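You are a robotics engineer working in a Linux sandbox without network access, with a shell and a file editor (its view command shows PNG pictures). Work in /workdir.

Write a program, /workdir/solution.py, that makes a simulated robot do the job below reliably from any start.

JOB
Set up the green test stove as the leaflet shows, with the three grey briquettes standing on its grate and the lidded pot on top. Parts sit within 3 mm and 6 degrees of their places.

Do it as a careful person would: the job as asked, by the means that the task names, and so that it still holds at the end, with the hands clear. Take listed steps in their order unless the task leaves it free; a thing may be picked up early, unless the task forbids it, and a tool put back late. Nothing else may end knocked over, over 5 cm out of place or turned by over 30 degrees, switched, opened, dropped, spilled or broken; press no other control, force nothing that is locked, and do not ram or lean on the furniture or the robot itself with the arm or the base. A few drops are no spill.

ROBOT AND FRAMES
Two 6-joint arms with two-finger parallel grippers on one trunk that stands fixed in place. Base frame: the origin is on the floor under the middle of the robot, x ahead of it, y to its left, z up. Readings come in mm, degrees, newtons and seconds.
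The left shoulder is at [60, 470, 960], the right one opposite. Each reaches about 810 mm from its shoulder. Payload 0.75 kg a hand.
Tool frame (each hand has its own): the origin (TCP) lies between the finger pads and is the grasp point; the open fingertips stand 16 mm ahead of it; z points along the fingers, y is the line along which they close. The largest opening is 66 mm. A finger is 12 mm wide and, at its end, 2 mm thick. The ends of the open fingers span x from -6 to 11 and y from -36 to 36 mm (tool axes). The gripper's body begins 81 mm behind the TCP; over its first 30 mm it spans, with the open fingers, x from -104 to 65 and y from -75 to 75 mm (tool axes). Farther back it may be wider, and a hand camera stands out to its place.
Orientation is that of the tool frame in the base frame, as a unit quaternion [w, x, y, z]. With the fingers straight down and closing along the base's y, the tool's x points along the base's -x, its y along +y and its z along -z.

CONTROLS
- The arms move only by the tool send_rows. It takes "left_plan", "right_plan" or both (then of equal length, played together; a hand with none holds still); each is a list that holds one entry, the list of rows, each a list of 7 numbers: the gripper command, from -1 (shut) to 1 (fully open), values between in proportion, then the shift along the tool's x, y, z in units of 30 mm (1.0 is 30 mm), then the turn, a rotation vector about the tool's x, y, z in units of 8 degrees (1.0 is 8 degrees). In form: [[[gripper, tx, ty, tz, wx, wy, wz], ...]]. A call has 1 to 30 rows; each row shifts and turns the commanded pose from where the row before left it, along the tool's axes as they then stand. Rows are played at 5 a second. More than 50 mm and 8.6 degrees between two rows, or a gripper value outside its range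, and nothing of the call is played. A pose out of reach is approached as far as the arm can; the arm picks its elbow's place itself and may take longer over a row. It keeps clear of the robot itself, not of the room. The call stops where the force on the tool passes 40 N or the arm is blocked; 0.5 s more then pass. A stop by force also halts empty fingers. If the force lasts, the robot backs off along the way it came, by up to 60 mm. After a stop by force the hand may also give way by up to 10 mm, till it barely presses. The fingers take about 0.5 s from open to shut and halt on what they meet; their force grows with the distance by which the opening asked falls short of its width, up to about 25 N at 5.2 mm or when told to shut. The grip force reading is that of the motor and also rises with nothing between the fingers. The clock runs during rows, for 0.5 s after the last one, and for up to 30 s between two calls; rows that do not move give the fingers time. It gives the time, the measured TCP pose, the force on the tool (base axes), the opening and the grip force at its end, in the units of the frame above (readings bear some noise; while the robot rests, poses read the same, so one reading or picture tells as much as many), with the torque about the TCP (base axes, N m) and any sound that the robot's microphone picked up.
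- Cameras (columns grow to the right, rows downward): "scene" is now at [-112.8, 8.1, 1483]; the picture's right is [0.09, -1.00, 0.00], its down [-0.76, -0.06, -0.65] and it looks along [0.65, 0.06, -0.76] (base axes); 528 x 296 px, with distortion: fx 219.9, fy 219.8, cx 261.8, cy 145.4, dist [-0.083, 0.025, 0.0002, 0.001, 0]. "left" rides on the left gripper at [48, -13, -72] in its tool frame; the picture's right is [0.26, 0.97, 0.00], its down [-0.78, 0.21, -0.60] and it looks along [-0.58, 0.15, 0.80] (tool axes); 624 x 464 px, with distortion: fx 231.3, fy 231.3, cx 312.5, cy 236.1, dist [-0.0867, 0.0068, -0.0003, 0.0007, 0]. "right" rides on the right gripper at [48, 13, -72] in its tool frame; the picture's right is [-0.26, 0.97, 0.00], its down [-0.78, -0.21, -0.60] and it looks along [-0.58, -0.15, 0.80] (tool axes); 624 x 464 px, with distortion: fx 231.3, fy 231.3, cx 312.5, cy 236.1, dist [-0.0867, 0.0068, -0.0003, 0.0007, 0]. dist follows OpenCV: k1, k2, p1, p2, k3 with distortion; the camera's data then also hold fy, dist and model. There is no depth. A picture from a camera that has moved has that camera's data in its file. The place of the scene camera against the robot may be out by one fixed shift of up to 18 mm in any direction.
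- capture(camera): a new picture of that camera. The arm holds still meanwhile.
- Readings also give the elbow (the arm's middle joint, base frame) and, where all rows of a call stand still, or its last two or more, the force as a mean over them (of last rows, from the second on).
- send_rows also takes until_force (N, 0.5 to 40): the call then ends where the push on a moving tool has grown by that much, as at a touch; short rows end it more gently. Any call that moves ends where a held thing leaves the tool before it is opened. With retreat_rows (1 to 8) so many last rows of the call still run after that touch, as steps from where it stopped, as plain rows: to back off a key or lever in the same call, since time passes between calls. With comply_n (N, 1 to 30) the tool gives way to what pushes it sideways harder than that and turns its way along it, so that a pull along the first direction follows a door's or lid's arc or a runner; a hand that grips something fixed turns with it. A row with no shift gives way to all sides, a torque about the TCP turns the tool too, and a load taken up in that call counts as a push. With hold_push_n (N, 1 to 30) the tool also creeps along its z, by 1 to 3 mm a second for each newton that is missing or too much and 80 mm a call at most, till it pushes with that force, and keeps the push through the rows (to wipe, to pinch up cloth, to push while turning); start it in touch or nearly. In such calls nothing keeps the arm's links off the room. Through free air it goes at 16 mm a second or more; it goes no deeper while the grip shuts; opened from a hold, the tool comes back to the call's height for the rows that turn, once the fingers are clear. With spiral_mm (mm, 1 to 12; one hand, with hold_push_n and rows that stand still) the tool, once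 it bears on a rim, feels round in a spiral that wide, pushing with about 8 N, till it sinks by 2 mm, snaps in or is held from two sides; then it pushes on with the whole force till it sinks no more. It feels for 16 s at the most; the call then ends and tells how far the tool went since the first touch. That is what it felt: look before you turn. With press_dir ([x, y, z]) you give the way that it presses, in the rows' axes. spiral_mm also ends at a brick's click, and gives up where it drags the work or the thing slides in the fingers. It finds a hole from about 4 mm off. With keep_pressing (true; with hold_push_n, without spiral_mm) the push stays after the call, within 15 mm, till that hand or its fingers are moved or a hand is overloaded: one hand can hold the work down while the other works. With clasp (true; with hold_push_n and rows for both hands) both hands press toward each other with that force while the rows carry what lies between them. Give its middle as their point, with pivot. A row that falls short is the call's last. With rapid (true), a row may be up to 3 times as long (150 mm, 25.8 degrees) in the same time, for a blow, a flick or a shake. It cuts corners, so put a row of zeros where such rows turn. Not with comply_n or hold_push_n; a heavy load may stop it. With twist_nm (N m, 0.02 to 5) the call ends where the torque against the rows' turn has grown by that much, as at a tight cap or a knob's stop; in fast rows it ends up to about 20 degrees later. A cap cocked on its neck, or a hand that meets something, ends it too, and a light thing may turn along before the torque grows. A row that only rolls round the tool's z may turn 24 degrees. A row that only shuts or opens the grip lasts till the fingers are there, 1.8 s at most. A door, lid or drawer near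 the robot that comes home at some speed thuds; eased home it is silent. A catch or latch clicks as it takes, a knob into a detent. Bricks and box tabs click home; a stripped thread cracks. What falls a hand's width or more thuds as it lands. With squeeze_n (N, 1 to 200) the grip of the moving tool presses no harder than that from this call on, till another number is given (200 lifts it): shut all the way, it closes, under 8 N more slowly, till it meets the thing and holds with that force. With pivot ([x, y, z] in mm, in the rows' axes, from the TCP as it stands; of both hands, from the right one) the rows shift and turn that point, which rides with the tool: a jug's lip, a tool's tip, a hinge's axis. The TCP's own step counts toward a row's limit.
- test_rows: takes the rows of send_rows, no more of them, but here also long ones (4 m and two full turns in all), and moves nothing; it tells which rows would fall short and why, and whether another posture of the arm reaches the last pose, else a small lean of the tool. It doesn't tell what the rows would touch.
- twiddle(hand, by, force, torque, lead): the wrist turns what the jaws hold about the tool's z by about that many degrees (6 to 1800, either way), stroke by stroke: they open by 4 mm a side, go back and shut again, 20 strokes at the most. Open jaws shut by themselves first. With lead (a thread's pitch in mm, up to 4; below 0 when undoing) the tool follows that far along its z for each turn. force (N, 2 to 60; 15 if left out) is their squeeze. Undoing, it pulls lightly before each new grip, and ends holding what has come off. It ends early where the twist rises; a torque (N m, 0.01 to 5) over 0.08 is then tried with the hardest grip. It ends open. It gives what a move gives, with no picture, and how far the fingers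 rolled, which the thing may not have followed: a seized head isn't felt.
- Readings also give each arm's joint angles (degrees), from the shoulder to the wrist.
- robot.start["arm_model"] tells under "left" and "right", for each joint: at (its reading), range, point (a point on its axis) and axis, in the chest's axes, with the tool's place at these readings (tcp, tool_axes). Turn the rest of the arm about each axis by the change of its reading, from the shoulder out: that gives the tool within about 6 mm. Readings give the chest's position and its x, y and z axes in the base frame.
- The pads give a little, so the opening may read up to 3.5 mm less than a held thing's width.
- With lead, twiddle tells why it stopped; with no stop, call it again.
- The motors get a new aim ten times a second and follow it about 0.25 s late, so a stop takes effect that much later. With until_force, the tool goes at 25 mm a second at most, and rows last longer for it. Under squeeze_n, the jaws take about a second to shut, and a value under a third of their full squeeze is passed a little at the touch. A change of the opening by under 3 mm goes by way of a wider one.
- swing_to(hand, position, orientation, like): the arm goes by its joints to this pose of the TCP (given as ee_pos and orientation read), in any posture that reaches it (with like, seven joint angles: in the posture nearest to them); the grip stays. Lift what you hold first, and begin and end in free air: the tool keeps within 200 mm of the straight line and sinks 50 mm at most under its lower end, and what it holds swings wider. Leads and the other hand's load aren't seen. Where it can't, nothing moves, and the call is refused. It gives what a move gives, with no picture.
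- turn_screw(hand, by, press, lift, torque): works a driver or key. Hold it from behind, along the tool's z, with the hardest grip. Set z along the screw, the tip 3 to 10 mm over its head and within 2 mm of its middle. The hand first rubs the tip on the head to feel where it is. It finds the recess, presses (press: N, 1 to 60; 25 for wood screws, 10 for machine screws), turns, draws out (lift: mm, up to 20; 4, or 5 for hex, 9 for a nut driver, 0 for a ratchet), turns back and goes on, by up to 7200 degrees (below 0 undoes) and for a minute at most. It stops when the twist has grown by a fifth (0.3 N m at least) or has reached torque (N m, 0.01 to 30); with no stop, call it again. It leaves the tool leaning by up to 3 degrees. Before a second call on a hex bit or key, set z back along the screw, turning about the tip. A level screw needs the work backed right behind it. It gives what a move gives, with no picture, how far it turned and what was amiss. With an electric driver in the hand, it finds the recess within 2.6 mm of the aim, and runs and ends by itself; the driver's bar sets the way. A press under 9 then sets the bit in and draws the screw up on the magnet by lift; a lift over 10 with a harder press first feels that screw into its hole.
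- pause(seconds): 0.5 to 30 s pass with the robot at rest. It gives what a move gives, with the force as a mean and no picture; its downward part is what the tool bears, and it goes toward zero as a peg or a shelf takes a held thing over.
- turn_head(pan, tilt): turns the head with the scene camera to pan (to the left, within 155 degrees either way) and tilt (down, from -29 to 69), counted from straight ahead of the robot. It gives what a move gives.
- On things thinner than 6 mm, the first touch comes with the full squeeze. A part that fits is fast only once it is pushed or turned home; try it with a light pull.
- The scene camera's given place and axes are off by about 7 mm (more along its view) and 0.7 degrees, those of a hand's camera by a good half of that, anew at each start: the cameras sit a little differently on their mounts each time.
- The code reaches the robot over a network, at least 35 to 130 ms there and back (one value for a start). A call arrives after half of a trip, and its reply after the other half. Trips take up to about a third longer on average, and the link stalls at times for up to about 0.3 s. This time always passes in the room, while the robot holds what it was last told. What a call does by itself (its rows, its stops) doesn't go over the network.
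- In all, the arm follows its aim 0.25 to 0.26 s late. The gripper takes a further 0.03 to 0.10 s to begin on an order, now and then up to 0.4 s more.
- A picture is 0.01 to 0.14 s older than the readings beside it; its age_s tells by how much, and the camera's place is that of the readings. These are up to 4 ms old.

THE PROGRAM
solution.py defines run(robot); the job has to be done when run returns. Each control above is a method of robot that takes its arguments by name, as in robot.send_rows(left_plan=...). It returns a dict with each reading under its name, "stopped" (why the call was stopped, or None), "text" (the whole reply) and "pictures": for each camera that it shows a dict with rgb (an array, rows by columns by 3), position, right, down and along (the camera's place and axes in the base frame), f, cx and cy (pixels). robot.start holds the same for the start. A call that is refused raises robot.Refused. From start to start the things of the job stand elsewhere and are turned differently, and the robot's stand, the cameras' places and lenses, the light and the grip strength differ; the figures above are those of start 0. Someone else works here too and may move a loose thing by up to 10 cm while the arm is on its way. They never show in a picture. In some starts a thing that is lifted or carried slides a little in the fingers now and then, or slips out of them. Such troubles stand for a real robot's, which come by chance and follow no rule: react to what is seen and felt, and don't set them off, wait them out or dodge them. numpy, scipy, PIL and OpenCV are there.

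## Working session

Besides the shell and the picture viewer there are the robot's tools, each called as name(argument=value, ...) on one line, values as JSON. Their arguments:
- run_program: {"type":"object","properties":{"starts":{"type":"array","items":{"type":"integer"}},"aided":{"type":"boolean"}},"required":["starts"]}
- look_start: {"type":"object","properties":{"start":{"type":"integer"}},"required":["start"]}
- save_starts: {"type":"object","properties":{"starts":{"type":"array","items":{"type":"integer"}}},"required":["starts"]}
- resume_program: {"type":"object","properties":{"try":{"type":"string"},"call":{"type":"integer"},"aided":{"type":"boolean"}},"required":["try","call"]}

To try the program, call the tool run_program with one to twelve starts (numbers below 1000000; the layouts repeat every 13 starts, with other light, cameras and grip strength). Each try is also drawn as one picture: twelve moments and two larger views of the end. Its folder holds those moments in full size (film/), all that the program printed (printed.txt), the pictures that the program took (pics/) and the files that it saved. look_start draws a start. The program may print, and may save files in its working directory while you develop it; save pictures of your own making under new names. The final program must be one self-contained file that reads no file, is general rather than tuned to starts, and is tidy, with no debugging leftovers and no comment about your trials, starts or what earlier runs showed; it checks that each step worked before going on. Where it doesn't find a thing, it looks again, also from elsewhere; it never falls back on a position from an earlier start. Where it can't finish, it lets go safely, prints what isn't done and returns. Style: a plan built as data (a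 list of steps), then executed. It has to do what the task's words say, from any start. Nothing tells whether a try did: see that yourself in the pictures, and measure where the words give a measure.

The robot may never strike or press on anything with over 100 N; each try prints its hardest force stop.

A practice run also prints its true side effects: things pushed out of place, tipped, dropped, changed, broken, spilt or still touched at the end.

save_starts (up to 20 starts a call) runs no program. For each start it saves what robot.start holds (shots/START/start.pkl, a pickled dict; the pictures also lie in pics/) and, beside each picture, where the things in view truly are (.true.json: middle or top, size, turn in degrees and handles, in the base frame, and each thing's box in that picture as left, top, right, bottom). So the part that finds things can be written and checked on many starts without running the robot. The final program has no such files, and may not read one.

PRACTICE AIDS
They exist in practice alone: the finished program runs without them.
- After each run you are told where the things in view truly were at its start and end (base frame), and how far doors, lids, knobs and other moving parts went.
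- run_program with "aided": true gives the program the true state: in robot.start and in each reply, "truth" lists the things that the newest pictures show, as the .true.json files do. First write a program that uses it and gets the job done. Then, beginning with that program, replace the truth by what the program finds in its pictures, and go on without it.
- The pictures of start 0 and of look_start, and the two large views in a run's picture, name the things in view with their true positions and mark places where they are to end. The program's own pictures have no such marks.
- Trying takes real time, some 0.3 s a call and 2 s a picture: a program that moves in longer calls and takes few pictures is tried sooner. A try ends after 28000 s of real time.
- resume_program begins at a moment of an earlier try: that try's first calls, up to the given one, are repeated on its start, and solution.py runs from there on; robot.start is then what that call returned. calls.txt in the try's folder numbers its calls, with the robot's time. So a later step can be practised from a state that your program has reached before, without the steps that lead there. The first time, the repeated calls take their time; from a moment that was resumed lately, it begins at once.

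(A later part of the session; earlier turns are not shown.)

View /workdir/pics/m.png

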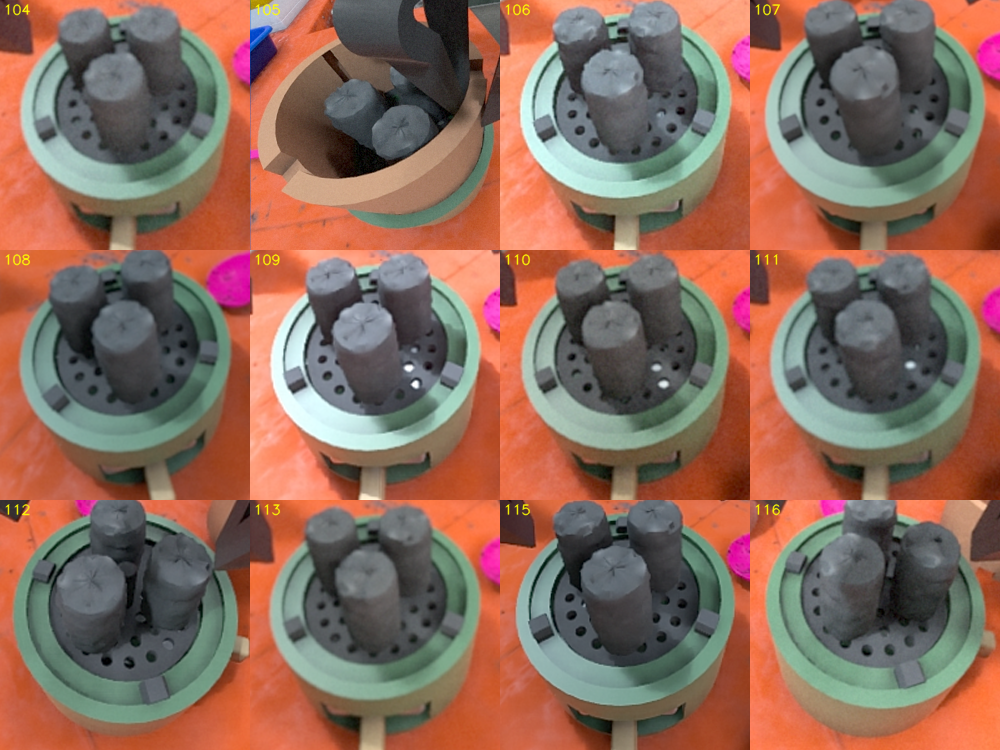

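run_program(starts=[114,117,118,119,120,121,122,123,124,125,126,127])

```text
start 114: the program ran to its end; ended at 1057 s after 573 calls; force stops 0; side effects: none; picture: runs/042_start114/film.png
truly, at the start (base frame, mm): silver ash pan middle [349.0, -223.0, 764.0], turned -177.0 degrees; black grate middle [456.0, 271.0, 774.0], turned -84.0 degrees; grey test briquette middle [456.0, -257.0, 783.0], turned 153.0 degrees; grey test briquette middle [526.0, -309.0, 783.0], turned -148.0 degrees; grey test briquette middle [365.0, -86.0, 783.0], turned -60.0 degrees; clay fire ring middle [477.0, -131.0, 787.0], turned -93.0 degrees; black pot rest middle [306.0, 293.0, 770.0], turned 19.0 degrees; black pot rest middle [300.0, 187.0, 770.0], turned -100.0 degrees; black pot rest middle [352.0, 287.0, 770.0], turned 94.0 degrees; silver test pot middle [697.0, 191.0, 780.0], turned -86.0 degrees; silver pot lid middle [647.0, -158.0, 768.0], turned -85.0 degrees; green stove body middle [450.0, 100.0, 785.0], turned -45.0 degrees; pink serving spoon middle [647.0, 37.0, 757.0], turned 166.0 degrees
truly, at the end (base frame, mm): silver ash pan middle [430.0, 82.0, 770.0], turned -45.0 degrees; black grate middle [450.0, 100.0, 824.0], turned -157.0 degrees; grey test briquette middle [444.0, 128.0, 839.0], turned 135.0 degrees; grey test briquette middle [430.0, 80.0, 839.0], turned 156.0 degrees; clay fire ring middle [450.0, 101.0, 849.0], turned -45.0 degrees; black pot rest middle [465.0, 44.0, 885.0], turned -74.0 degrees; black pot rest middle [493.0, 143.0, 885.0], turned -136.0 degrees; black pot rest middle [391.0, 116.0, 885.0], turned -15.0 degrees; silver test pot middle [452.0, 100.0, 935.0], turned -49.0 degrees; silver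 pot lid middle [451.0, 99.0, 976.0], turned -13.0 degrees; stove leaflet middle [437.0, 560.0, 883.0], turned -88.0 degrees

start 117: the program ran to its end; ended at 1222 s after 638 calls; force stops 0; side effects: none; picture: runs/042_start117/film.png
truly, at the start (base frame, mm): silver ash pan middle [356.0, -276.0, 764.0], turned -71.0 degrees; black grate middle [460.0, 277.0, 774.0], turned -84.0 degrees; grey test briquette middle [315.0, -77.0, 783.0], turned -48.0 degrees; grey test briquette middle [488.0, -237.0, 783.0], turned -95.0 degrees; grey test briquette middle [478.0, -309.0, 783.0], turned -4.0 degrees; clay fire ring middle [480.0, -114.0, 787.0], turned -103.0 degrees; black pot rest middle [350.0, 305.0, 770.0], turned -124.0 degrees; black pot rest middle [286.0, 317.0, 770.0], turned -10.0 degrees; black pot rest middle [313.0, 144.0, 770.0], turned 102.0 degrees; silver test pot middle [638.0, 344.0, 780.0], turned 84.0 degrees; silver pot lid middle [653.0, -114.0, 768.0], turned -86.0 degrees; green stove body middle [450.0, 100.0, 785.0], turned -45.0 degrees; pink serving spoon middle [647.0, 37.0, 757.0], turned 166.0 degrees
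truly, at the end (base frame, mm): silver ash pan middle [431.0, 84.0, 770.0], turned -45.0 degrees; black grate middle [449.0, 100.0, 824.0], turned -154.0 degrees; grey test briquette middle [442.0, 127.0, 839.0], turned -119.0 degrees; grey test briquette middle [430.0, 80.0, 839.0], turned -76.0 degrees; clay fire ring middle [450.0, 100.0, 849.0], turned -44.0 degrees; black pot rest middle [391.0, 114.0, 885.0], turned -15.0 degrees; black pot rest middle [466.0, 43.0, 885.0], turned -74.0 degrees; black pot rest middle [492.0, 142.0, 885.0], turned -134.0 degrees; silver test pot middle [449.0, 101.0, 935.0], turned -44.0 degrees; silver pot lid middle [451.0, 101.0, 976.0], turned -25.0 degrees; stove leaflet middle [424.0, 565.0, 883.0], turned -90.0 degrees
set the second pot rest in its notch: the rest is not where it was

start 118: the program ran to its end; ended at 1876 s after 924 calls; force stops 0; side effects: none; picture: runs/042_start118/film.png
truly, at the start (base frame, mm): silver ash pan middle [348.0, -209.0, 764.0], turned -10.0 degrees; black grate middle [461.0, 280.0, 774.0], turned -93.0 degrees; grey test briquette middle [468.0, -232.0, 783.0], turned -107.0 degrees; grey test briquette middle [322.0, -74.0, 783.0], turned 137.0 degrees; grey test briquette middle [480.0, -294.0, 783.0], turned -17.0 degrees; clay fire ring middle [476.0, -92.0, 787.0], turned -89.0 degrees; black pot rest middle [346.0, 279.0, 770.0], turned -142.0 degrees; black pot rest middle [286.0, 275.0, 770.0], turned -52.0 degrees; black pot rest middle [300.0, 163.0, 770.0], turned 26.0 degrees; silver test pot middle [622.0, 289.0, 780.0], turned 5.0 degrees; silver pot lid middle [627.0, -99.0, 768.0], turned -97.0 degrees; green stove body middle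 [450.0, 100.0, 785.0], turned -45.0 degrees; pink serving spoon middle [647.0, 37.0, 757.0], turned 166.0 degrees
truly, at the end (base frame, mm): silver ash pan middle [432.0, 83.0, 770.0], turned -45.0 degrees; black grate middle [450.0, 100.0, 824.0], turned -173.0 degrees; grey test briquette middle [444.0, 128.0, 839.0], turned -97.0 degrees; grey test briquette middle [431.0, 80.0, 839.0], turned -90.0 degrees; clay fire ring middle [449.0, 100.0, 849.0], turned -45.0 degrees; black pot rest middle [391.0, 116.0, 885.0], turned 166.0 degrees; black pot rest middle [464.0, 43.0, 885.0], turned 104.0 degrees; black pot rest middle [493.0, 143.0, 885.0], turned 45.0 degrees; silver test pot middle [450.0, 100.0, 935.0], turned -45.0 degrees; silver pot lid middle [449.0, 100.0, 976.0], turned 35.0 degrees; stove leaflet middle [424.0, 565.0, 883.0], turned -90.0 degrees
set the first pot rest in its notch: the rest is not where it was
set the first pot rest in its notch: the rest does not go in
set the second pot rest in its notch: the rest does not go in
set the second pot rest in its notch: the rest does not go in
set the second pot rest in its notch: the rest is not where it was
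set the third pot rest in its notch: the ring is not where it was

start 119: the program ran to its end; ended at 1309 s after 677 calls; force stops 0; side effects: none; picture: runs/042_start119/film.png
truly, at the start (base frame, mm): silver ash pan middle [382.0, -223.0, 764.0], turned -91.0 degrees; black grate middle [469.0, 274.0, 774.0], turned -88.0 degrees; grey test briquette middle [433.0, -295.0, 783.0], turned 79.0 degrees; grey test briquette middle [323.0, -111.0, 783.0], turned -13.0 degrees; grey test briquette middle [493.0, -200.0, 783.0], turned -90.0 degrees; clay fire ring middle [432.0, -94.0, 787.0], turned -94.0 degrees; black pot rest middle [300.0, -13.0, 770.0], turned 59.0 degrees; black pot rest middle [333.0, 304.0, 770.0], turned 13.0 degrees; black pot rest middle [284.0, 375.0, 770.0], turned -139.0 degrees; silver test pot middle [630.0, 292.0, 780.0], turned -78.0 degrees; silver pot lid middle [614.0, -127.0, 768.0], turned -137.0 degrees; green stove body middle [450.0, 100.0, 785.0], turned -45.0 degrees
truly, at the end (base frame, mm): silver ash pan middle [431.0, 83.0, 770.0], turned -45.0 degrees; black grate middle [451.0, 100.0, 824.0], turned -164.0 degrees; grey test briquette middle [444.0, 128.0, 839.0], turned 85.0 degrees; grey test briquette middle [431.0, 80.0, 839.0], turned -165.0 degrees; clay fire ring middle [450.0, 100.0, 849.0], turned -45.0 degrees; black pot rest middle [493.0, 143.0, 885.0], turned 45.0 degrees; black pot rest middle [391.0, 115.0, 885.0], turned -16.0 degrees; black pot rest middle [466.0, 44.0, 885.0], turned 106.0 degrees; silver test pot middle [451.0, 101.0, 935.0], turned 136.0 degrees; silver pot lid middle [450.0, 101.0, 976.0], turned -6.0 degrees; stove leaflet middle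 [424.0, 565.0, 883.0], turned -90.0 degrees
slide the ash pan into the door: the pan is not where it was
stand the first briquette on the grate: the stove is not where it was

start 120: the program ran to its end; ended at 1221 s after 654 calls; force stops 0; side effects: none; picture: runs/042_start120/film.png
truly, at the start (base frame, mm): silver ash pan middle [280.0, -233.0, 764.0], turned 8.0 degrees; black grate middle [387.0, 275.0, 774.0], turned -96.0 degrees; grey test briquette middle [363.0, -231.0, 783.0], turned 91.0 degrees; grey test briquette middle [441.0, -189.0, 783.0], turned -95.0 degrees; grey test briquette middle [465.0, -260.0, 783.0], turned 40.0 degrees; clay fire ring middle [420.0, -90.0, 787.0], turned -90.0 degrees; black pot rest middle [257.0, 37.0, 770.0], turned -177.0 degrees; black pot rest middle [280.0, 286.0, 770.0], turned -85.0 degrees; black pot rest middle [281.0, -61.0, 770.0], turned -1.0 degrees; silver test pot middle [566.0, 283.0, 780.0], turned 2.0 degrees; silver pot lid middle [600.0, -97.0, 768.0], turned 174.0 degrees; green stove body middle [400.0, 100.0, 785.0], turned -45.0 degrees; pink serving spoon middle [597.0, 37.0, 757.0], turned 166.0 degrees; charcoal briquette middle [752.0, -506.0, 872.0], turned 85.0 degrees
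truly, at the end (base frame, mm): silver ash pan middle [383.0, 82.0, 770.0], turned -45.0 degrees; black grate middle [399.0, 99.0, 824.0], turned -45.0 degrees; grey test briquette middle [380.0, 80.0, 839.0], turned 167.0 degrees; grey test briquette middle [392.0, 128.0, 839.0], turned -122.0 degrees; clay fire ring middle [400.0, 101.0, 849.0], turned -164.0 degrees; black pot rest middle [442.0, 144.0, 885.0], turned -136.0 degrees; black pot rest middle [341.0, 116.0, 885.0], turned -14.0 degrees; black pot rest middle [416.0, 43.0, 885.0], turned 105.0 degrees; silver test pot middle [400.0, 102.0, 935.0], turned -46.0 degrees; silver pot lid middle [401.0, 101.0, 976.0], turned 172.0 degrees; stove leaflet middle [374.0, 565.0, 883.0], turned -90.0 degrees
lay the grate in its recess: the grate is not where it was

start 121: the program ran to its end; ended at 1241 s after 658 calls; force stops 11, the hardest at 40 N; side effects: none; picture: runs/042_start121/film.png
truly, at the start (base frame, mm): silver ash pan middle [384.0, -299.0, 764.0], turned 178.0 degrees; black grate middle [533.0, 225.0, 774.0], turned -94.0 degrees; grey test briquette middle [472.0, -263.0, 783.0], turned -77.0 degrees; grey test briquette middle [575.0, -261.0, 783.0], turned -83.0 degrees; grey test briquette middle [540.0, -326.0, 783.0], turned -106.0 degrees; clay fire ring middle [533.0, -157.0, 787.0], turned 88.0 degrees; black pot rest middle [352.0, 7.0, 770.0], turned 97.0 degrees; black pot rest middle [359.0, 170.0, 770.0], turned -53.0 degrees; black pot rest middle [418.0, 194.0, 770.0], turned 55.0 degrees; silver test pot middle [741.0, 145.0, 780.0], turned -39.0 degrees; silver pot lid middle [688.0, -268.0, 768.0], turned -172.0 degrees; green stove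 body middle [500.0, 50.0, 785.0], turned -45.0 degrees
truly, at the end (base frame, mm): silver ash pan middle [481.0, 33.0, 770.0], turned -45.0 degrees; black grate middle [501.0, 50.0, 824.0], turned -158.0 degrees; grey test briquette middle [481.0, 32.0, 839.0], turned -135.0 degrees; grey test briquette middle [493.0, 78.0, 839.0], turned -81.0 degrees; clay fire ring middle [500.0, 51.0, 849.0], turned -164.0 degrees; black pot rest middle [542.0, 94.0, 885.0], turned 45.0 degrees; black pot rest middle [441.0, 66.0, 885.0], turned -14.0 degrees; black pot rest middle [516.0, -7.0, 885.0], turned -75.0 degrees; silver test pot middle [500.0, 51.0, 935.0], turned -45.0 degrees; silver pot lid middle [501.0, 51.0, 976.0], turned -171.0 degrees; stove leaflet middle [474.0, 515.0, 883.0], turned -90.0 degrees
stand the third briquette on the grate: the ring is not where it was
set the third pot rest in its notch: the left arm stopped in row 5 (left hand): the force on the tool passed its limit at 40 N (the readings are from after the stop); the commanded pose is now the measured one

start 122: the program ran to its end; ended at 1074 s after 584 calls; force stops 0; side effects: none; picture: runs/042_start122/film.png
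truly, at the start (base frame, mm): silver ash pan middle [359.0, -182.0, 764.0], turned -16.0 degrees; black grate middle [458.0, 281.0, 774.0], turned -94.0 degrees; grey test briquette middle [395.0, -52.0, 783.0], turned -147.0 degrees; grey test briquette middle [381.0, -308.0, 783.0], turned -37.0 degrees; grey test briquette middle [501.0, -243.0, 783.0], turned -130.0 degrees; clay fire ring middle [501.0, -96.0, 787.0], turned -89.0 degrees; black pot rest middle [366.0, 283.0, 770.0], turned 34.0 degrees; black pot rest middle [288.0, 269.0, 770.0], turned -139.0 degrees; black pot rest middle [305.0, 94.0, 770.0], turned -175.0 degrees; silver test pot middle [611.0, 291.0, 780.0], turned -93.0 degrees; silver pot lid middle [634.0, -250.0, 768.0], turned -87.0 degrees; green stove body middle [450.0, 100.0, 785.0], turned -45.0 degrees; pink serving spoon middle [647.0, 38.0, 757.0], turned 166.0 degrees
truly, at the end (base frame, mm): silver ash pan middle [431.0, 82.0, 770.0], turned -46.0 degrees; black grate middle [451.0, 100.0, 824.0], turned -96.0 degrees; grey test briquette middle [431.0, 81.0, 839.0], turned -99.0 degrees; grey test briquette middle [442.0, 129.0, 839.0], turned -139.0 degrees; clay fire ring middle [451.0, 99.0, 849.0], turned -45.0 degrees; black pot rest middle [467.0, 41.0, 885.0], turned -76.0 degrees; black pot rest middle [392.0, 115.0, 885.0], turned -16.0 degrees; black pot rest middle [494.0, 142.0, 885.0], turned -135.0 degrees; silver test pot middle [451.0, 99.0, 935.0], turned 135.0 degrees; silver pot lid middle [452.0, 99.0, 976.0], turned 5.0 degrees; stove leaflet middle [423.0, 565.0, 883.0], turned -90.0 degrees
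lay the grate in its recess: the grate is not where it was

start 123: the program ran to its end; ended at 1067 s after 569 calls; force stops 0; side effects: none; picture: runs/042_start123/film.png
truly, at the start (base frame, mm): silver ash pan middle [286.0, -118.0, 764.0], turned 13.0 degrees; black grate middle [418.0, 322.0, 774.0], turned -96.0 degrees; grey test briquette middle [335.0, -237.0, 783.0], turned 113.0 degrees; grey test briquette middle [439.0, -153.0, 783.0], turned -101.0 degrees; grey test briquette middle [422.0, -210.0, 783.0], turned 168.0 degrees; clay fire ring middle [420.0, -40.0, 787.0], turned -90.0 degrees; black pot rest middle [265.0, 285.0, 770.0], turned -164.0 degrees; black pot rest middle [241.0, 198.0, 770.0], turned -34.0 degrees; black pot rest middle [254.0, 110.0, 770.0], turned -58.0 degrees; silver test pot middle [590.0, 296.0, 780.0], turned -89.0 degrees; silver pot lid middle [581.0, -67.0, 768.0], turned -97.0 degrees; green stove body middle [400.0, 150.0, 785.0], turned -45.0 degrees; pink serving spoon middle [597.0, 87.0, 757.0], turned 166.0 degrees
truly, at the end (base frame, mm): silver ash pan middle [381.0, 133.0, 770.0], turned -45.0 degrees; black grate middle [401.0, 150.0, 824.0], turned -45.0 degrees; grey test briquette middle [380.0, 130.0, 839.0], turned -143.0 degrees; grey test briquette middle [392.0, 179.0, 839.0], turned -162.0 degrees; clay fire ring middle [401.0, 150.0, 849.0], turned -45.0 degrees; black pot rest middle [443.0, 192.0, 885.0], turned -135.0 degrees; black pot rest middle [416.0, 93.0, 885.0], turned 104.0 degrees; black pot rest middle [344.0, 166.0, 885.0], turned -15.0 degrees; silver test pot middle [401.0, 149.0, 935.0], turned -44.0 degrees; silver pot lid middle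 [401.0, 149.0, 976.0], turned -68.0 degrees; stove leaflet middle [399.0, 613.0, 883.0], turned -89.0 degrees

start 124: the program ran to its end; ended at 1134 s after 605 calls; force stops 0; side effects: none; picture: runs/042_start124/film.png
truly, at the start (base frame, mm): silver ash pan middle [342.0, -214.0, 764.0], turned -8.0 degrees; black grate middle [481.0, 282.0, 774.0], turned -86.0 degrees; grey test briquette middle [430.0, -217.0, 783.0], turned 13.0 degrees; grey test briquette middle [362.0, -47.0, 783.0], turned 25.0 degrees; grey test briquette middle [510.0, -292.0, 783.0], turned 115.0 degrees; clay fire ring middle [470.0, -90.0, 787.0], turned -90.0 degrees; black pot rest middle [309.0, 291.0, 770.0], turned 1.0 degrees; black pot rest middle [382.0, 263.0, 770.0], turned 166.0 degrees; black pot rest middle [290.0, 188.0, 770.0], turned 79.0 degrees; silver test pot middle [686.0, 189.0, 780.0], turned -96.0 degrees; silver pot lid middle [632.0, -233.0, 768.0], turned -1.0 degrees; green stove body middle [450.0, 100.0, 785.0], turned -45.0 degrees; pink serving spoon middle [647.0, 37.0, 757.0], turned 166.0 degrees
truly, at the end (base frame, mm): silver ash pan middle [432.0, 83.0, 770.0], turned -45.0 degrees; black grate middle [451.0, 100.0, 824.0], turned -152.0 degrees; grey test briquette middle [443.0, 128.0, 839.0], turned 4.0 degrees; grey test briquette middle [430.0, 80.0, 839.0], turned 39.0 degrees; clay fire ring middle [450.0, 101.0, 849.0], turned -45.0 degrees; black pot rest middle [465.0, 44.0, 885.0], turned -74.0 degrees; black pot rest middle [391.0, 117.0, 885.0], turned 165.0 degrees; black pot rest middle [493.0, 143.0, 885.0], turned 45.0 degrees; silver test pot middle [449.0, 100.0, 935.0], turned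 -44.0 degrees; silver pot lid middle [450.0, 100.0, 976.0], turned 31.0 degrees; stove leaflet middle [424.0, 565.0, 883.0], turned -90.0 degrees
set the pot on the rests: the pot is not where it was

start 125: the program ran to its end; ended at 1248 s after 662 calls; force stops 1, the hardest at 40 N; side effects: none; picture: runs/042_start125/film.png
truly, at the start (base frame, mm): silver ash pan middle [391.0, -185.0, 764.0], turned -68.0 degrees; black grate middle [551.0, 325.0, 774.0], turned -100.0 degrees; grey test briquette middle [343.0, -73.0, 783.0], turned -93.0 degrees; grey test briquette middle [413.0, -45.0, 783.0], turned 172.0 degrees; grey test briquette middle [521.0, -171.0, 783.0], turned 77.0 degrees; clay fire ring middle [516.0, -43.0, 787.0], turned -93.0 degrees; black pot rest middle [356.0, 50.0, 770.0], turned -16.0 degrees; black pot rest middle [344.0, 165.0, 770.0], turned 14.0 degrees; black pot rest middle [395.0, 287.0, 770.0], turned -165.0 degrees; silver test pot middle [738.0, 248.0, 780.0], turned 173.0 degrees; silver pot lid middle [660.0, -93.0, 768.0], turned -91.0 degrees; green stove body middle [500.0, 150.0, 785.0], turned -45.0 degrees; pink serving spoon middle [697.0, 87.0, 757.0], turned 166.0 degrees
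truly, at the end (base frame, mm): silver ash pan middle [483.0, 132.0, 770.0], turned -45.0 degrees; black grate middle [501.0, 151.0, 824.0], turned 82.0 degrees; grey test briquette middle [492.0, 178.0, 839.0], turned -138.0 degrees; grey test briquette middle [480.0, 130.0, 839.0], turned -114.0 degrees; clay fire ring middle [500.0, 150.0, 849.0], turned -44.0 degrees; black pot rest middle [542.0, 192.0, 885.0], turned 45.0 degrees; black pot rest middle [441.0, 165.0, 885.0], turned 166.0 degrees; black pot rest middle [516.0, 93.0, 885.0], turned 104.0 degrees; silver test pot middle [500.0, 149.0, 935.0], turned 135.0 degrees; silver pot lid middle [499.0, 150.0, 976.0], turned -121.0 degrees; stove leaflet middle [487.0, 612.0, 883.0], turned -90.0 degrees

start 126: the program ran to its end; ended at 1100 s after 482 calls; force stops 0; side effects: st pot on the floor; picture: runs/042_start126/film.png
truly, at the start (base frame, mm): silver ash pan middle [312.0, -143.0, 764.0], turned -179.0 degrees; black grate middle [449.0, 283.0, 774.0], turned -86.0 degrees; grey test briquette middle [487.0, -225.0, 783.0], turned -12.0 degrees; grey test briquette middle [450.0, -288.0, 783.0], turned 61.0 degrees; grey test briquette middle [305.0, -272.0, 783.0], turned 70.0 degrees; clay fire ring middle [503.0, -116.0, 787.0], turned -97.0 degrees; black pot rest middle [308.0, 129.0, 770.0], turned -175.0 degrees; black pot rest middle [307.0, -35.0, 770.0], turned -12.0 degrees; black pot rest middle [316.0, 270.0, 770.0], turned -61.0 degrees; silver test pot middle [710.0, 174.0, 780.0], turned -7.0 degrees; silver pot lid middle [653.0, -165.0, 768.0], turned -87.0 degrees; green stove body middle [450.0, 100.0, 785.0], turned -45.0 degrees; pink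 serving spoon middle [647.0, 37.0, 757.0], turned 166.0 degrees
truly, at the end (base frame, mm): silver ash pan middle [431.0, 83.0, 770.0], turned -45.0 degrees; black grate middle [451.0, 99.0, 824.0], turned -153.0 degrees; grey test briquette middle [443.0, 128.0, 839.0], turned -28.0 degrees; grey test briquette middle [431.0, 81.0, 839.0], turned 1.0 degrees; grey test briquette middle [477.0, 93.0, 839.0], turned 142.0 degrees; clay fire ring middle [3175.0, -568.0, 65.0], turned -152.0 degrees; black pot rest middle [298.0, 140.0, 770.0], turned -123.0 degrees; black pot rest middle [275.0, 68.0, 770.0], turned 125.0 degrees; black pot rest middle [316.0, 270.0, 770.0], turned -61.0 degrees; silver test pot middle [710.0, 174.0, 780.0], turned -7.0 degrees; silver pot lid middle [653.0, -165.0, 768.0], turned -87.0 degrees; stove leaflet middle [424.0, 565.0, 883.0], turned -90.0 degrees
set the fire ring on the keys: the ring slipped out
set the fire ring on the keys: not found: ring
set the fire ring on the keys: not found: ring
not found: ring
not done: set the fire ring on the keys
not done: set the first pot rest in its notch
not done: set the second pot rest in its notch
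not done: set the third pot rest in its notch
not done: set the pot on the rests
not done: put the lid on the pot

start 127: the program ran to its end; ended at 1200 s after 620 calls; force stops 0; side effects: none; picture: runs/042_start127/film.png
truly, at the start (base frame, mm): silver ash pan middle [349.0, -223.0, 764.0], turned -177.0 degrees; black grate middle [456.0, 271.0, 774.0], turned -84.0 degrees; grey test briquette middle [456.0, -257.0, 783.0], turned 153.0 degrees; grey test briquette middle [526.0, -309.0, 783.0], turned -148.0 degrees; grey test briquette middle [365.0, -86.0, 783.0], turned -60.0 degrees; clay fire ring middle [477.0, -131.0, 787.0], turned -93.0 degrees; black pot rest middle [306.0, 293.0, 770.0], turned 19.0 degrees; black pot rest middle [300.0, 187.0, 770.0], turned -100.0 degrees; black pot rest middle [352.0, 287.0, 770.0], turned 94.0 degrees; silver test pot middle [697.0, 191.0, 780.0], turned -86.0 degrees; silver pot lid middle [647.0, -158.0, 768.0], turned -85.0 degrees; green stove body middle [450.0, 100.0, 785.0], turned -45.0 degrees; pink serving spoon middle [647.0, 37.0, 757.0], turned 166.0 degrees; stove leaflet middle [437.0, 560.0, 883.0], turned -88.0 degrees
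truly, at the end (base frame, mm): silver ash pan middle [431.0, 84.0, 770.0], turned -45.0 degrees; black grate middle [451.0, 101.0, 824.0], turned -160.0 degrees; grey test briquette middle [443.0, 128.0, 839.0], turned 126.0 degrees; grey test briquette middle [430.0, 80.0, 839.0], turned 153.0 degrees; clay fire ring middle [449.0, 100.0, 849.0], turned 75.0 degrees; black pot rest middle [465.0, 43.0, 885.0], turned -74.0 degrees; black pot rest middle [493.0, 143.0, 885.0], turned -135.0 degrees; black pot rest middle [390.0, 116.0, 885.0], turned -16.0 degrees; silver test pot middle [449.0, 100.0, 935.0], turned -42.0 degrees; silver pot lid middle [449.0, 100.0, 976.0], turned -22.0 degrees; stove leaflet middle [437.0, 560.0, 883.0], turned -88.0 degrees
set the fire ring on the keys: the ring slipped out
set the fire ring on the keys: the ring is not where it was
```

View /workdir/runs/042_start126/film.png

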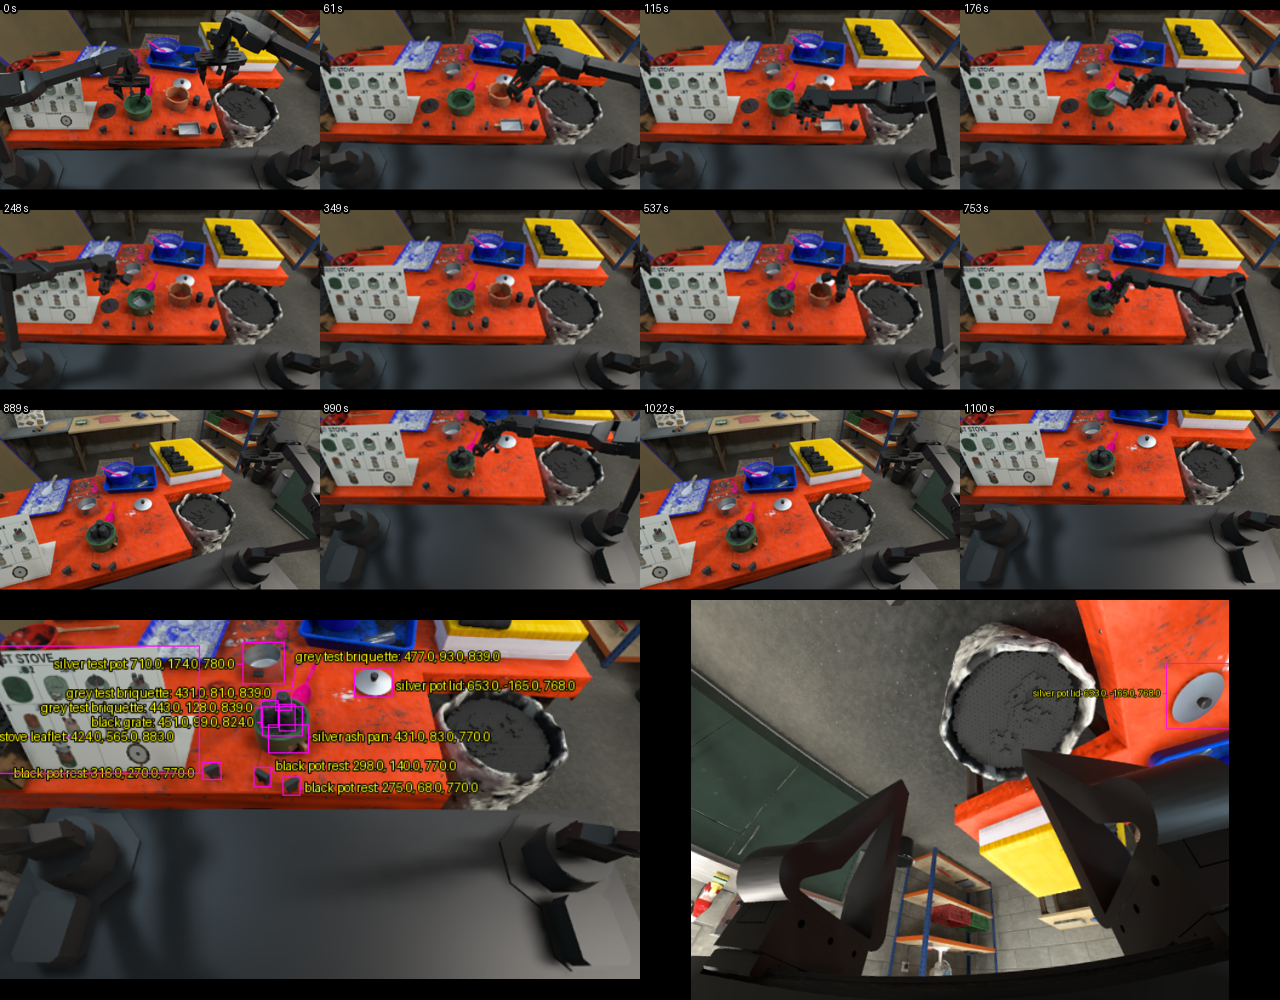

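```bash
cd /workdir; ls runs/042_start126/pics | grep png | sed -n '140,260p' | tr '\n' ' '; echo; sed -n '290,380p' runs/042_start126/calls.txt | tr '\n' ';'
```

```text
512_right.png 515_left.png 519_right.png 521_right.png 524_left.png 528_right.png 
290 578.9 s send_rows;291 580.9 s send_rows;292 581.7 s send_rows;293 583.0 s send_rows;294 583.1 s capture;295 585.7 s send_rows;296 585.8 s capture;297 588.7 s send_rows;298 589.5 s send_rows;299 590.9 s send_rows;300 591.0 s capture;301 594.6 s send_rows;302 594.7 s capture;303 598.8 s send_rows;304 598.9 s capture;305 602.5 s send_rows;306 602.5 s capture;307 606.1 s send_rows;308 606.2 s capture;309 608.8 s send_rows;310 610.2 s send_rows;311 611.4 s send_rows;312 613.2 s send_rows;313 614.8 s send_rows;314 614.9 s capture;315 617.5 s send_rows;316 617.6 s capture;317 619.8 s send_rows;318 621.2 s send_rows;319 623.4 s send_rows;320 623.4 s capture;321 627.7 s send_rows;322 628.5 s send_rows;323 629.9 s send_rows;324 630.0 s capture;325 637.4 s send_rows;326 644.1 s send_rows;327 644.9 s send_rows;328 645.6 s send_rows;329 647.0 s send_rows;330 647.2 s capture;331 649.4 s send_rows;332 656.9 s send_rows;333 657.7 s send_rows;334 659.1 s send_rows;335 659.2 s capture;336 661.7 s send_rows;337 661.8 s capture;338 664.8 s send_rows;339 666.0 s send_rows;340 667.2 s send_rows;341 668.4 s send_rows;342 669.1 s send_rows;343 670.5 s send_rows;344 670.6 s capture;345 674.4 s send_rows;346 674.5 s capture;347 677.9 s send_rows;348 678.0 s capture;349 680.9 s send_rows;350 681.0 s capture;351 683.3 s send_rows;352 683.4 s capture;353 684.8 s send_rows;354 685.9 s send_rows;355 687.1 s send_rows;356 688.3 s send_rows;357 690.3 s send_rows;358 691.9 s send_rows;359 691.9 s capture;360 693.4 s send_rows;361 694.8 s send_rows;362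 697.0 s send_rows;363 697.0 s capture;364 704.9 s send_rows;365 705.9 s send_rows;366 712.5 s send_rows;367 714.1 s send_rows;368 714.9 s send_rows;369 716.3 s send_rows;370 716.4 s capture;371 718.9 s send_rows;372 719.0 s capture;373 721.9 s send_rows;374 723.1 s send_rows;375 724.3 s send_rows;376 725.6 s send_rows;377 726.4 s send_rows;378 727.8 s send_rows;379 727.9 s capture;380 731.6 s send_rows;
```

```bash
cd /workdir && sed -n '380,420p' runs/042_start126/calls.txt | tr '\n' ';'; echo; ls runs/042_start126/pics | grep png | sort -n | awk -F_ '$1>=400 && $1<=480' | tr '\n' ' '; echo; cat dev/p5_arm.py
```

```text
380 731.6 s send_rows;381 731.7 s capture;382 734.8 s send_rows;383 735.6 s swing_to;384 736.4 s send_rows;385 737.8 s send_rows;386 744.5 s send_rows;387 746.1 s send_rows;388 752.7 s send_rows;389 753.7 s send_rows;390 754.5 s send_rows;391 756.1 s send_rows;392 756.2 s capture;393 767.7 s send_rows;394 767.9 s capture;395 781.5 s send_rows;396 788.2 s send_rows;397 789.0 s send_rows;398 789.8 s send_rows;399 791.1 s send_rows;400 791.2 s capture;401 806.8 s send_rows;402 806.9 s capture;403 819.0 s send_rows;404 819.1 s capture;405 832.5 s send_rows;406 832.6 s capture;407 837.5 s send_rows;408 837.6 s capture;409 846.5 s send_rows;410 853.1 s send_rows;411 853.9 s send_rows;412 854.0 s capture;413 862.8 s send_rows;414 863.6 s send_rows;415 870.2 s send_rows;416 870.2 s capture;417 879.1 s send_rows;418 880.1 s turn_head;419 880.2 s capture;420 885.2 s turn_head;
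400_right.png 404_right.png 412_left.png 414_left.png 421_left.png 423_left.png 435_right.png 437_right.png 443_left.png 446_left.png 448_left.png 450_left.png 452_left.png 457_right.png 461_left.png 464_scene.png 466_scene.png 468_scene.png 470_scene.png 472_right.png 475_left.png 479_right.png 


# ---------------------------------------------------------------- driving an arm

WEIGHTS = np.array([0.00166, 0.00127, 0.0009])      # at elbow, wrist and TCP: degrees of shoulder sag per mm of lever
LOADS = {"pan": 0.00046, "grate": 0.00078, "briquette": 0.00018, "ring": 0.0013, "rest": 0.0005, "pot": 0.00035, "lid": 0.0001}
EASY_SAG = 2.32                                     # at about 0.15 degrees more, the shoulder can lift no further
SOFTNESS = np.array([0, 1, 0.7, 3.0, 2.0, 0])      # of each joint, against the shoulder
FRICTION = np.array([0.13, 0.42, 0.29, 0.1, 0.1, 0.16])    # degrees by which each joint trails its command
SLIP = 0.12                                                 # degrees of motion over which that builds up


class Trouble(Exception):
    """A move did not go as meant; the step is taken up again from what can be seen."""


class Stopped(Trouble):
    """The robot cut a move short."""


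class Impasse(Trouble):
    """As far as is known, there is no move to be tried."""


def eased(n):
    t = np.arange(1, n + 1) / n
    return t * t * (3 - 2 * t)


class Arm:
    """One arm: where it truly is for given readings, and what to command so that it gets to given readings."""

    DOUBT = (0.7, 0.7, 0.7, 3.5, 3, 3.5, 6, 6, 3, 2, 2, 2, 0.25, 0.25, 0.25)

    def __init__(self, robot, side):
        self.robot, self.side = robot, side
        self.error = np.zeros(15)               # joint zeros, shift of the base, twist of the camera on its mount
        self.nominal = inv(self.reading(robot.start)) @ View(robot.start["pictures"][side]).T
        self.checks = 3                         # pictures in which the fingers are yet to be fitted
        self.aim = None                         # the commanded pose, where it is known
        self.lean, self.trim = np.zeros(6), np.zeros(6)
        self.grip, self.travel = 1.0, 0.0
        self.load = None                        # the thing held
        self.hold = self.first_hold = None      # its pose as the camera has it: now, and when it was gripped
        self.width, self.dropped = 0.0, False   # the opening at which it was gripped, and whether it has slipped out
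        self.jarred = self.awkward = False      # whether it has met something, and whether it would not go in as it is held
        self.mishaps = []                       # joint angles at which the present step went wrong
        self.trail = []                         # joint angles on the way into a tight place
        self.note(robot.start)

    def reading(self, reply):
        w, x, y, z = reply[self.side + "_orientation"]
        return pose(reply[self.side + "_ee_pos"], Rotation.from_quat([x, y, z, w]).as_matrix())

    def note(self, reply):
        self.q = joints(self.side, self.reading(reply))
        self.opening = reply[self.side + "_opening"]

    def correct(self, step):
        self.error = self.error + step

    def tool(self, error=None):
        """The true pose of the TCP."""
        error = self.error if error is None else error
        return shifted(links(self.side, self.q + error[:6])[-1], error[6:9])

    def frames(self, q):
        """The true poses of the links for joint readings or a stack of them."""
        return [shifted(T, self.error[6:9]) for T in links(self.side, q + self.error[:6])]

    def camera(self, error=None):
        error = self.error if error is None else error
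        return self.tool(error) @ nudged(self.nominal, error[9:])

    def grasp(self):
        """The pose of the load in the tool's frame."""
        return nudged(self.nominal, self.error[9:]) @ self.hold

    def weight(self):
        return LOADS[self.load.kind] if self.load else 0.0

    def burden(self, q, kind, T):
        """A cost that grows as a part at this pose comes near to what the shoulder can lift at these joint readings."""
        frames = self.frames(q)
        levers = [np.linalg.norm(F[..., :2, 3] - frames[0][..., :2, 3], axis=-1) for F in (frames[2], frames[4], frames[5], T)]
        sag = sum(weight * lever for weight, lever in zip((*WEIGHTS, LOADS[kind]), levers))
        return (np.fmax(sag - EASY_SAG, 0) / 0.03) ** 2

    def slope(self, of):
        """How the pose of the tool or the camera changes with each of the arm's errors."""
        here = of()
        return np.array([gap(here, of(self.error + 0.01 * e)) / 0.01 for e in np.eye(15)]).T

    def solve(self, T):
        """The joint readings at which the TCP truly has this pose (or stack of poses)."""
        return joints(self.side, shifted(T, -self.error[6:9])) - self.error[:6]

    def command(self, q):
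        """The pose to ask for so that the joints come to q in spite of gravity and friction."""
        frames = np.array(links(self.side, q))
        weights, centres, sag = WEIGHTS, frames[[2, 4, 5], :3, 3], np.zeros(6)
        if self.load:
            weights, centres = np.r_[weights, self.weight()], np.r_[centres, apply(frames[5] @ self.grasp(), [(0, 0, 20)])]
        for j, column in ((1, 1), (2, 1), (3, 2), (4, 1)):
            moment = np.cross(centres - frames[j, :3, 3], (0, 0, -1)) @ frames[j, :3, column]
            sag[j] = SOFTNESS[j] * (weights * moment)[(j > 1) + (j > 2):].sum()
        band = FRICTION + 0.52 * np.abs(sag) * (0, 1, 0, 0, 0, 0)
        return links(self.side, q - sag + band * self.lean + self.trim)[-1]

    def sync(self):
        self.lean = np.zeros(6)
        self.aim = self.command(self.q)
        x, y, z, w = Rotation.from_matrix(self.aim[:3, :3]).as_quat().tolist()
        try:
            self.note(self.robot.swing_to(hand=self.side, position=self.aim[:3, 3].tolist(), orientation=[w, x, y, z]))
        except self.robot.Refused:
            self.aim = links(self.side, self.q)[-1]

    def play(self, poses):
        """Sends rows that lead the commanded pose through these poses."""
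        rows = []
        for T in poses:
            whole = gap(self.aim, T)
            parts = max(1, math.ceil(norm(whole[:3]) / 45), math.ceil(norm(whole[3:]) / 8))
            for _ in range(parts):
                R = self.aim[:3, :3].T
                rows.append([self.grip, *(R @ whole[:3] / parts / 30).tolist(), *(R @ whole[3:] / parts / 8).tolist()])
                self.aim = nudged(self.aim, whole / parts)
        for first in range(0, len(rows), 30):
            try:
                reply = self.robot.send_rows(**{self.side + "_plan": [rows[first:first + 30]]})
                self.note(reply)
            except self.robot.Refused as refusal:
                reply = {"stopped": str(refusal)}
            self.dropped = bool(self.load) and (self.opening < 0.5 * self.width or "left the tool" in str(reply["stopped"]))
            if reply["stopped"] or self.dropped:
                self.aim = None
                if self.dropped:
                    raise Trouble(f"the {self.load.kind} slipped out")
                raise Stopped(f"the {self.side} arm {reply['stopped']}")

    def lead(self, start, path):
        """Leads the joints' aim from a start along a path."""
        if not np.isfinite(path).all():
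            raise Trouble(f"the way leads out of the {self.side} arm's reach")
        if self.aim is None:
            self.sync()
        path, poses = np.r_[[start], path], []
        for i in range(int(len(path) == 2), len(path)):
            ahead = path[min(i + 2, len(path) - 1)] - path[max(i - 1, 0)]
            self.lean = np.clip(ahead / SLIP + self.lean * (len(path) > 2), -1, 1)
            poses.append(self.command(path[i]))
        self.lean[1] = 0                        # else the shoulder creeps on
        self.travel += np.abs(np.diff(path, axis=0)).max(1).sum()
        self.play(poses + [poses[-1], self.command(path[-1])])

    def follow(self, path, free=True):
        """Goes along a path, and on after a stop that mere friction explains. What is missed in free air trims later commands."""
        for left in (3, 2, 1, 0):
            try:
                self.lead(self.q, path)
                break
            except Stopped:
                if not left or drag(self.q, self.weight()) < 24:
                    raise
                path = path[np.abs(path - self.q).max(1).argmin():]
        if free:
            self.trim = np.clip(self.trim + 0.2 * np.clip(path[-1] - self.q, -0.6, 0.6), -1.5, 1.5)

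    def line(self, T, step=20.0, start=None):
        """Joint angles along the straight way to a pose, with a soft start and end."""
        start = self.tool() if start is None else start
        whole = gap(start, T)
        n = max(2, math.ceil(1.5 * max(norm(whole[:3]), 4 * norm(whole[3:])) / step))
        return self.solve(nudged(start, eased(n)[:, None] * whole))

    def arc(self, q, start=None):
        """Joint angles that change evenly up to q, with a soft start and end."""
        start = self.q if start is None else start
        n = max(2, math.ceil(1.5 * np.abs((q - start) / (4, 4, 5, 7, 7, 8)).max()))
        return start + eased(n)[:, None] * (q - start)

    def settle(self, T, within, point=(0, 0, 0), tries=4):
        """Goes to a pose and corrects till a point of the tool lies sideways within so many mm of its aim."""
        for _ in range(tries):
            far = norm(gap(self.tool(), T)) > 4
            if not far and norm((apply(self.tool(), point) - apply(T, point)) * (1, 1, 0.5)) < within:
                break
            self.follow(self.line(T, 12) if far else self.solve(T)[None])

    def back_out(self, keep=0):
        """Retraces the way into a tight place, up to its stop of this number."""
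        stops, self.trail = [self.q, *self.trail[keep:][::-1]], self.trail[:keep]
        if len(stops) > 1:
            self.follow(np.concatenate([self.arc(b, a) for a, b in zip(stops, stops[1:])]), False)

    def relax(self):
        """The command that leaves the joints at rest where they are."""
        if self.aim is None:
            self.sync()
        self.lean = np.zeros(6)
        return self.command(self.q)

    def jaws(self, opening):
        rest = self.relax()
        self.play([rest])
        self.grip = float(np.clip(opening / 33 - 1, -1, 1))
        self.play([rest] * 3)
```

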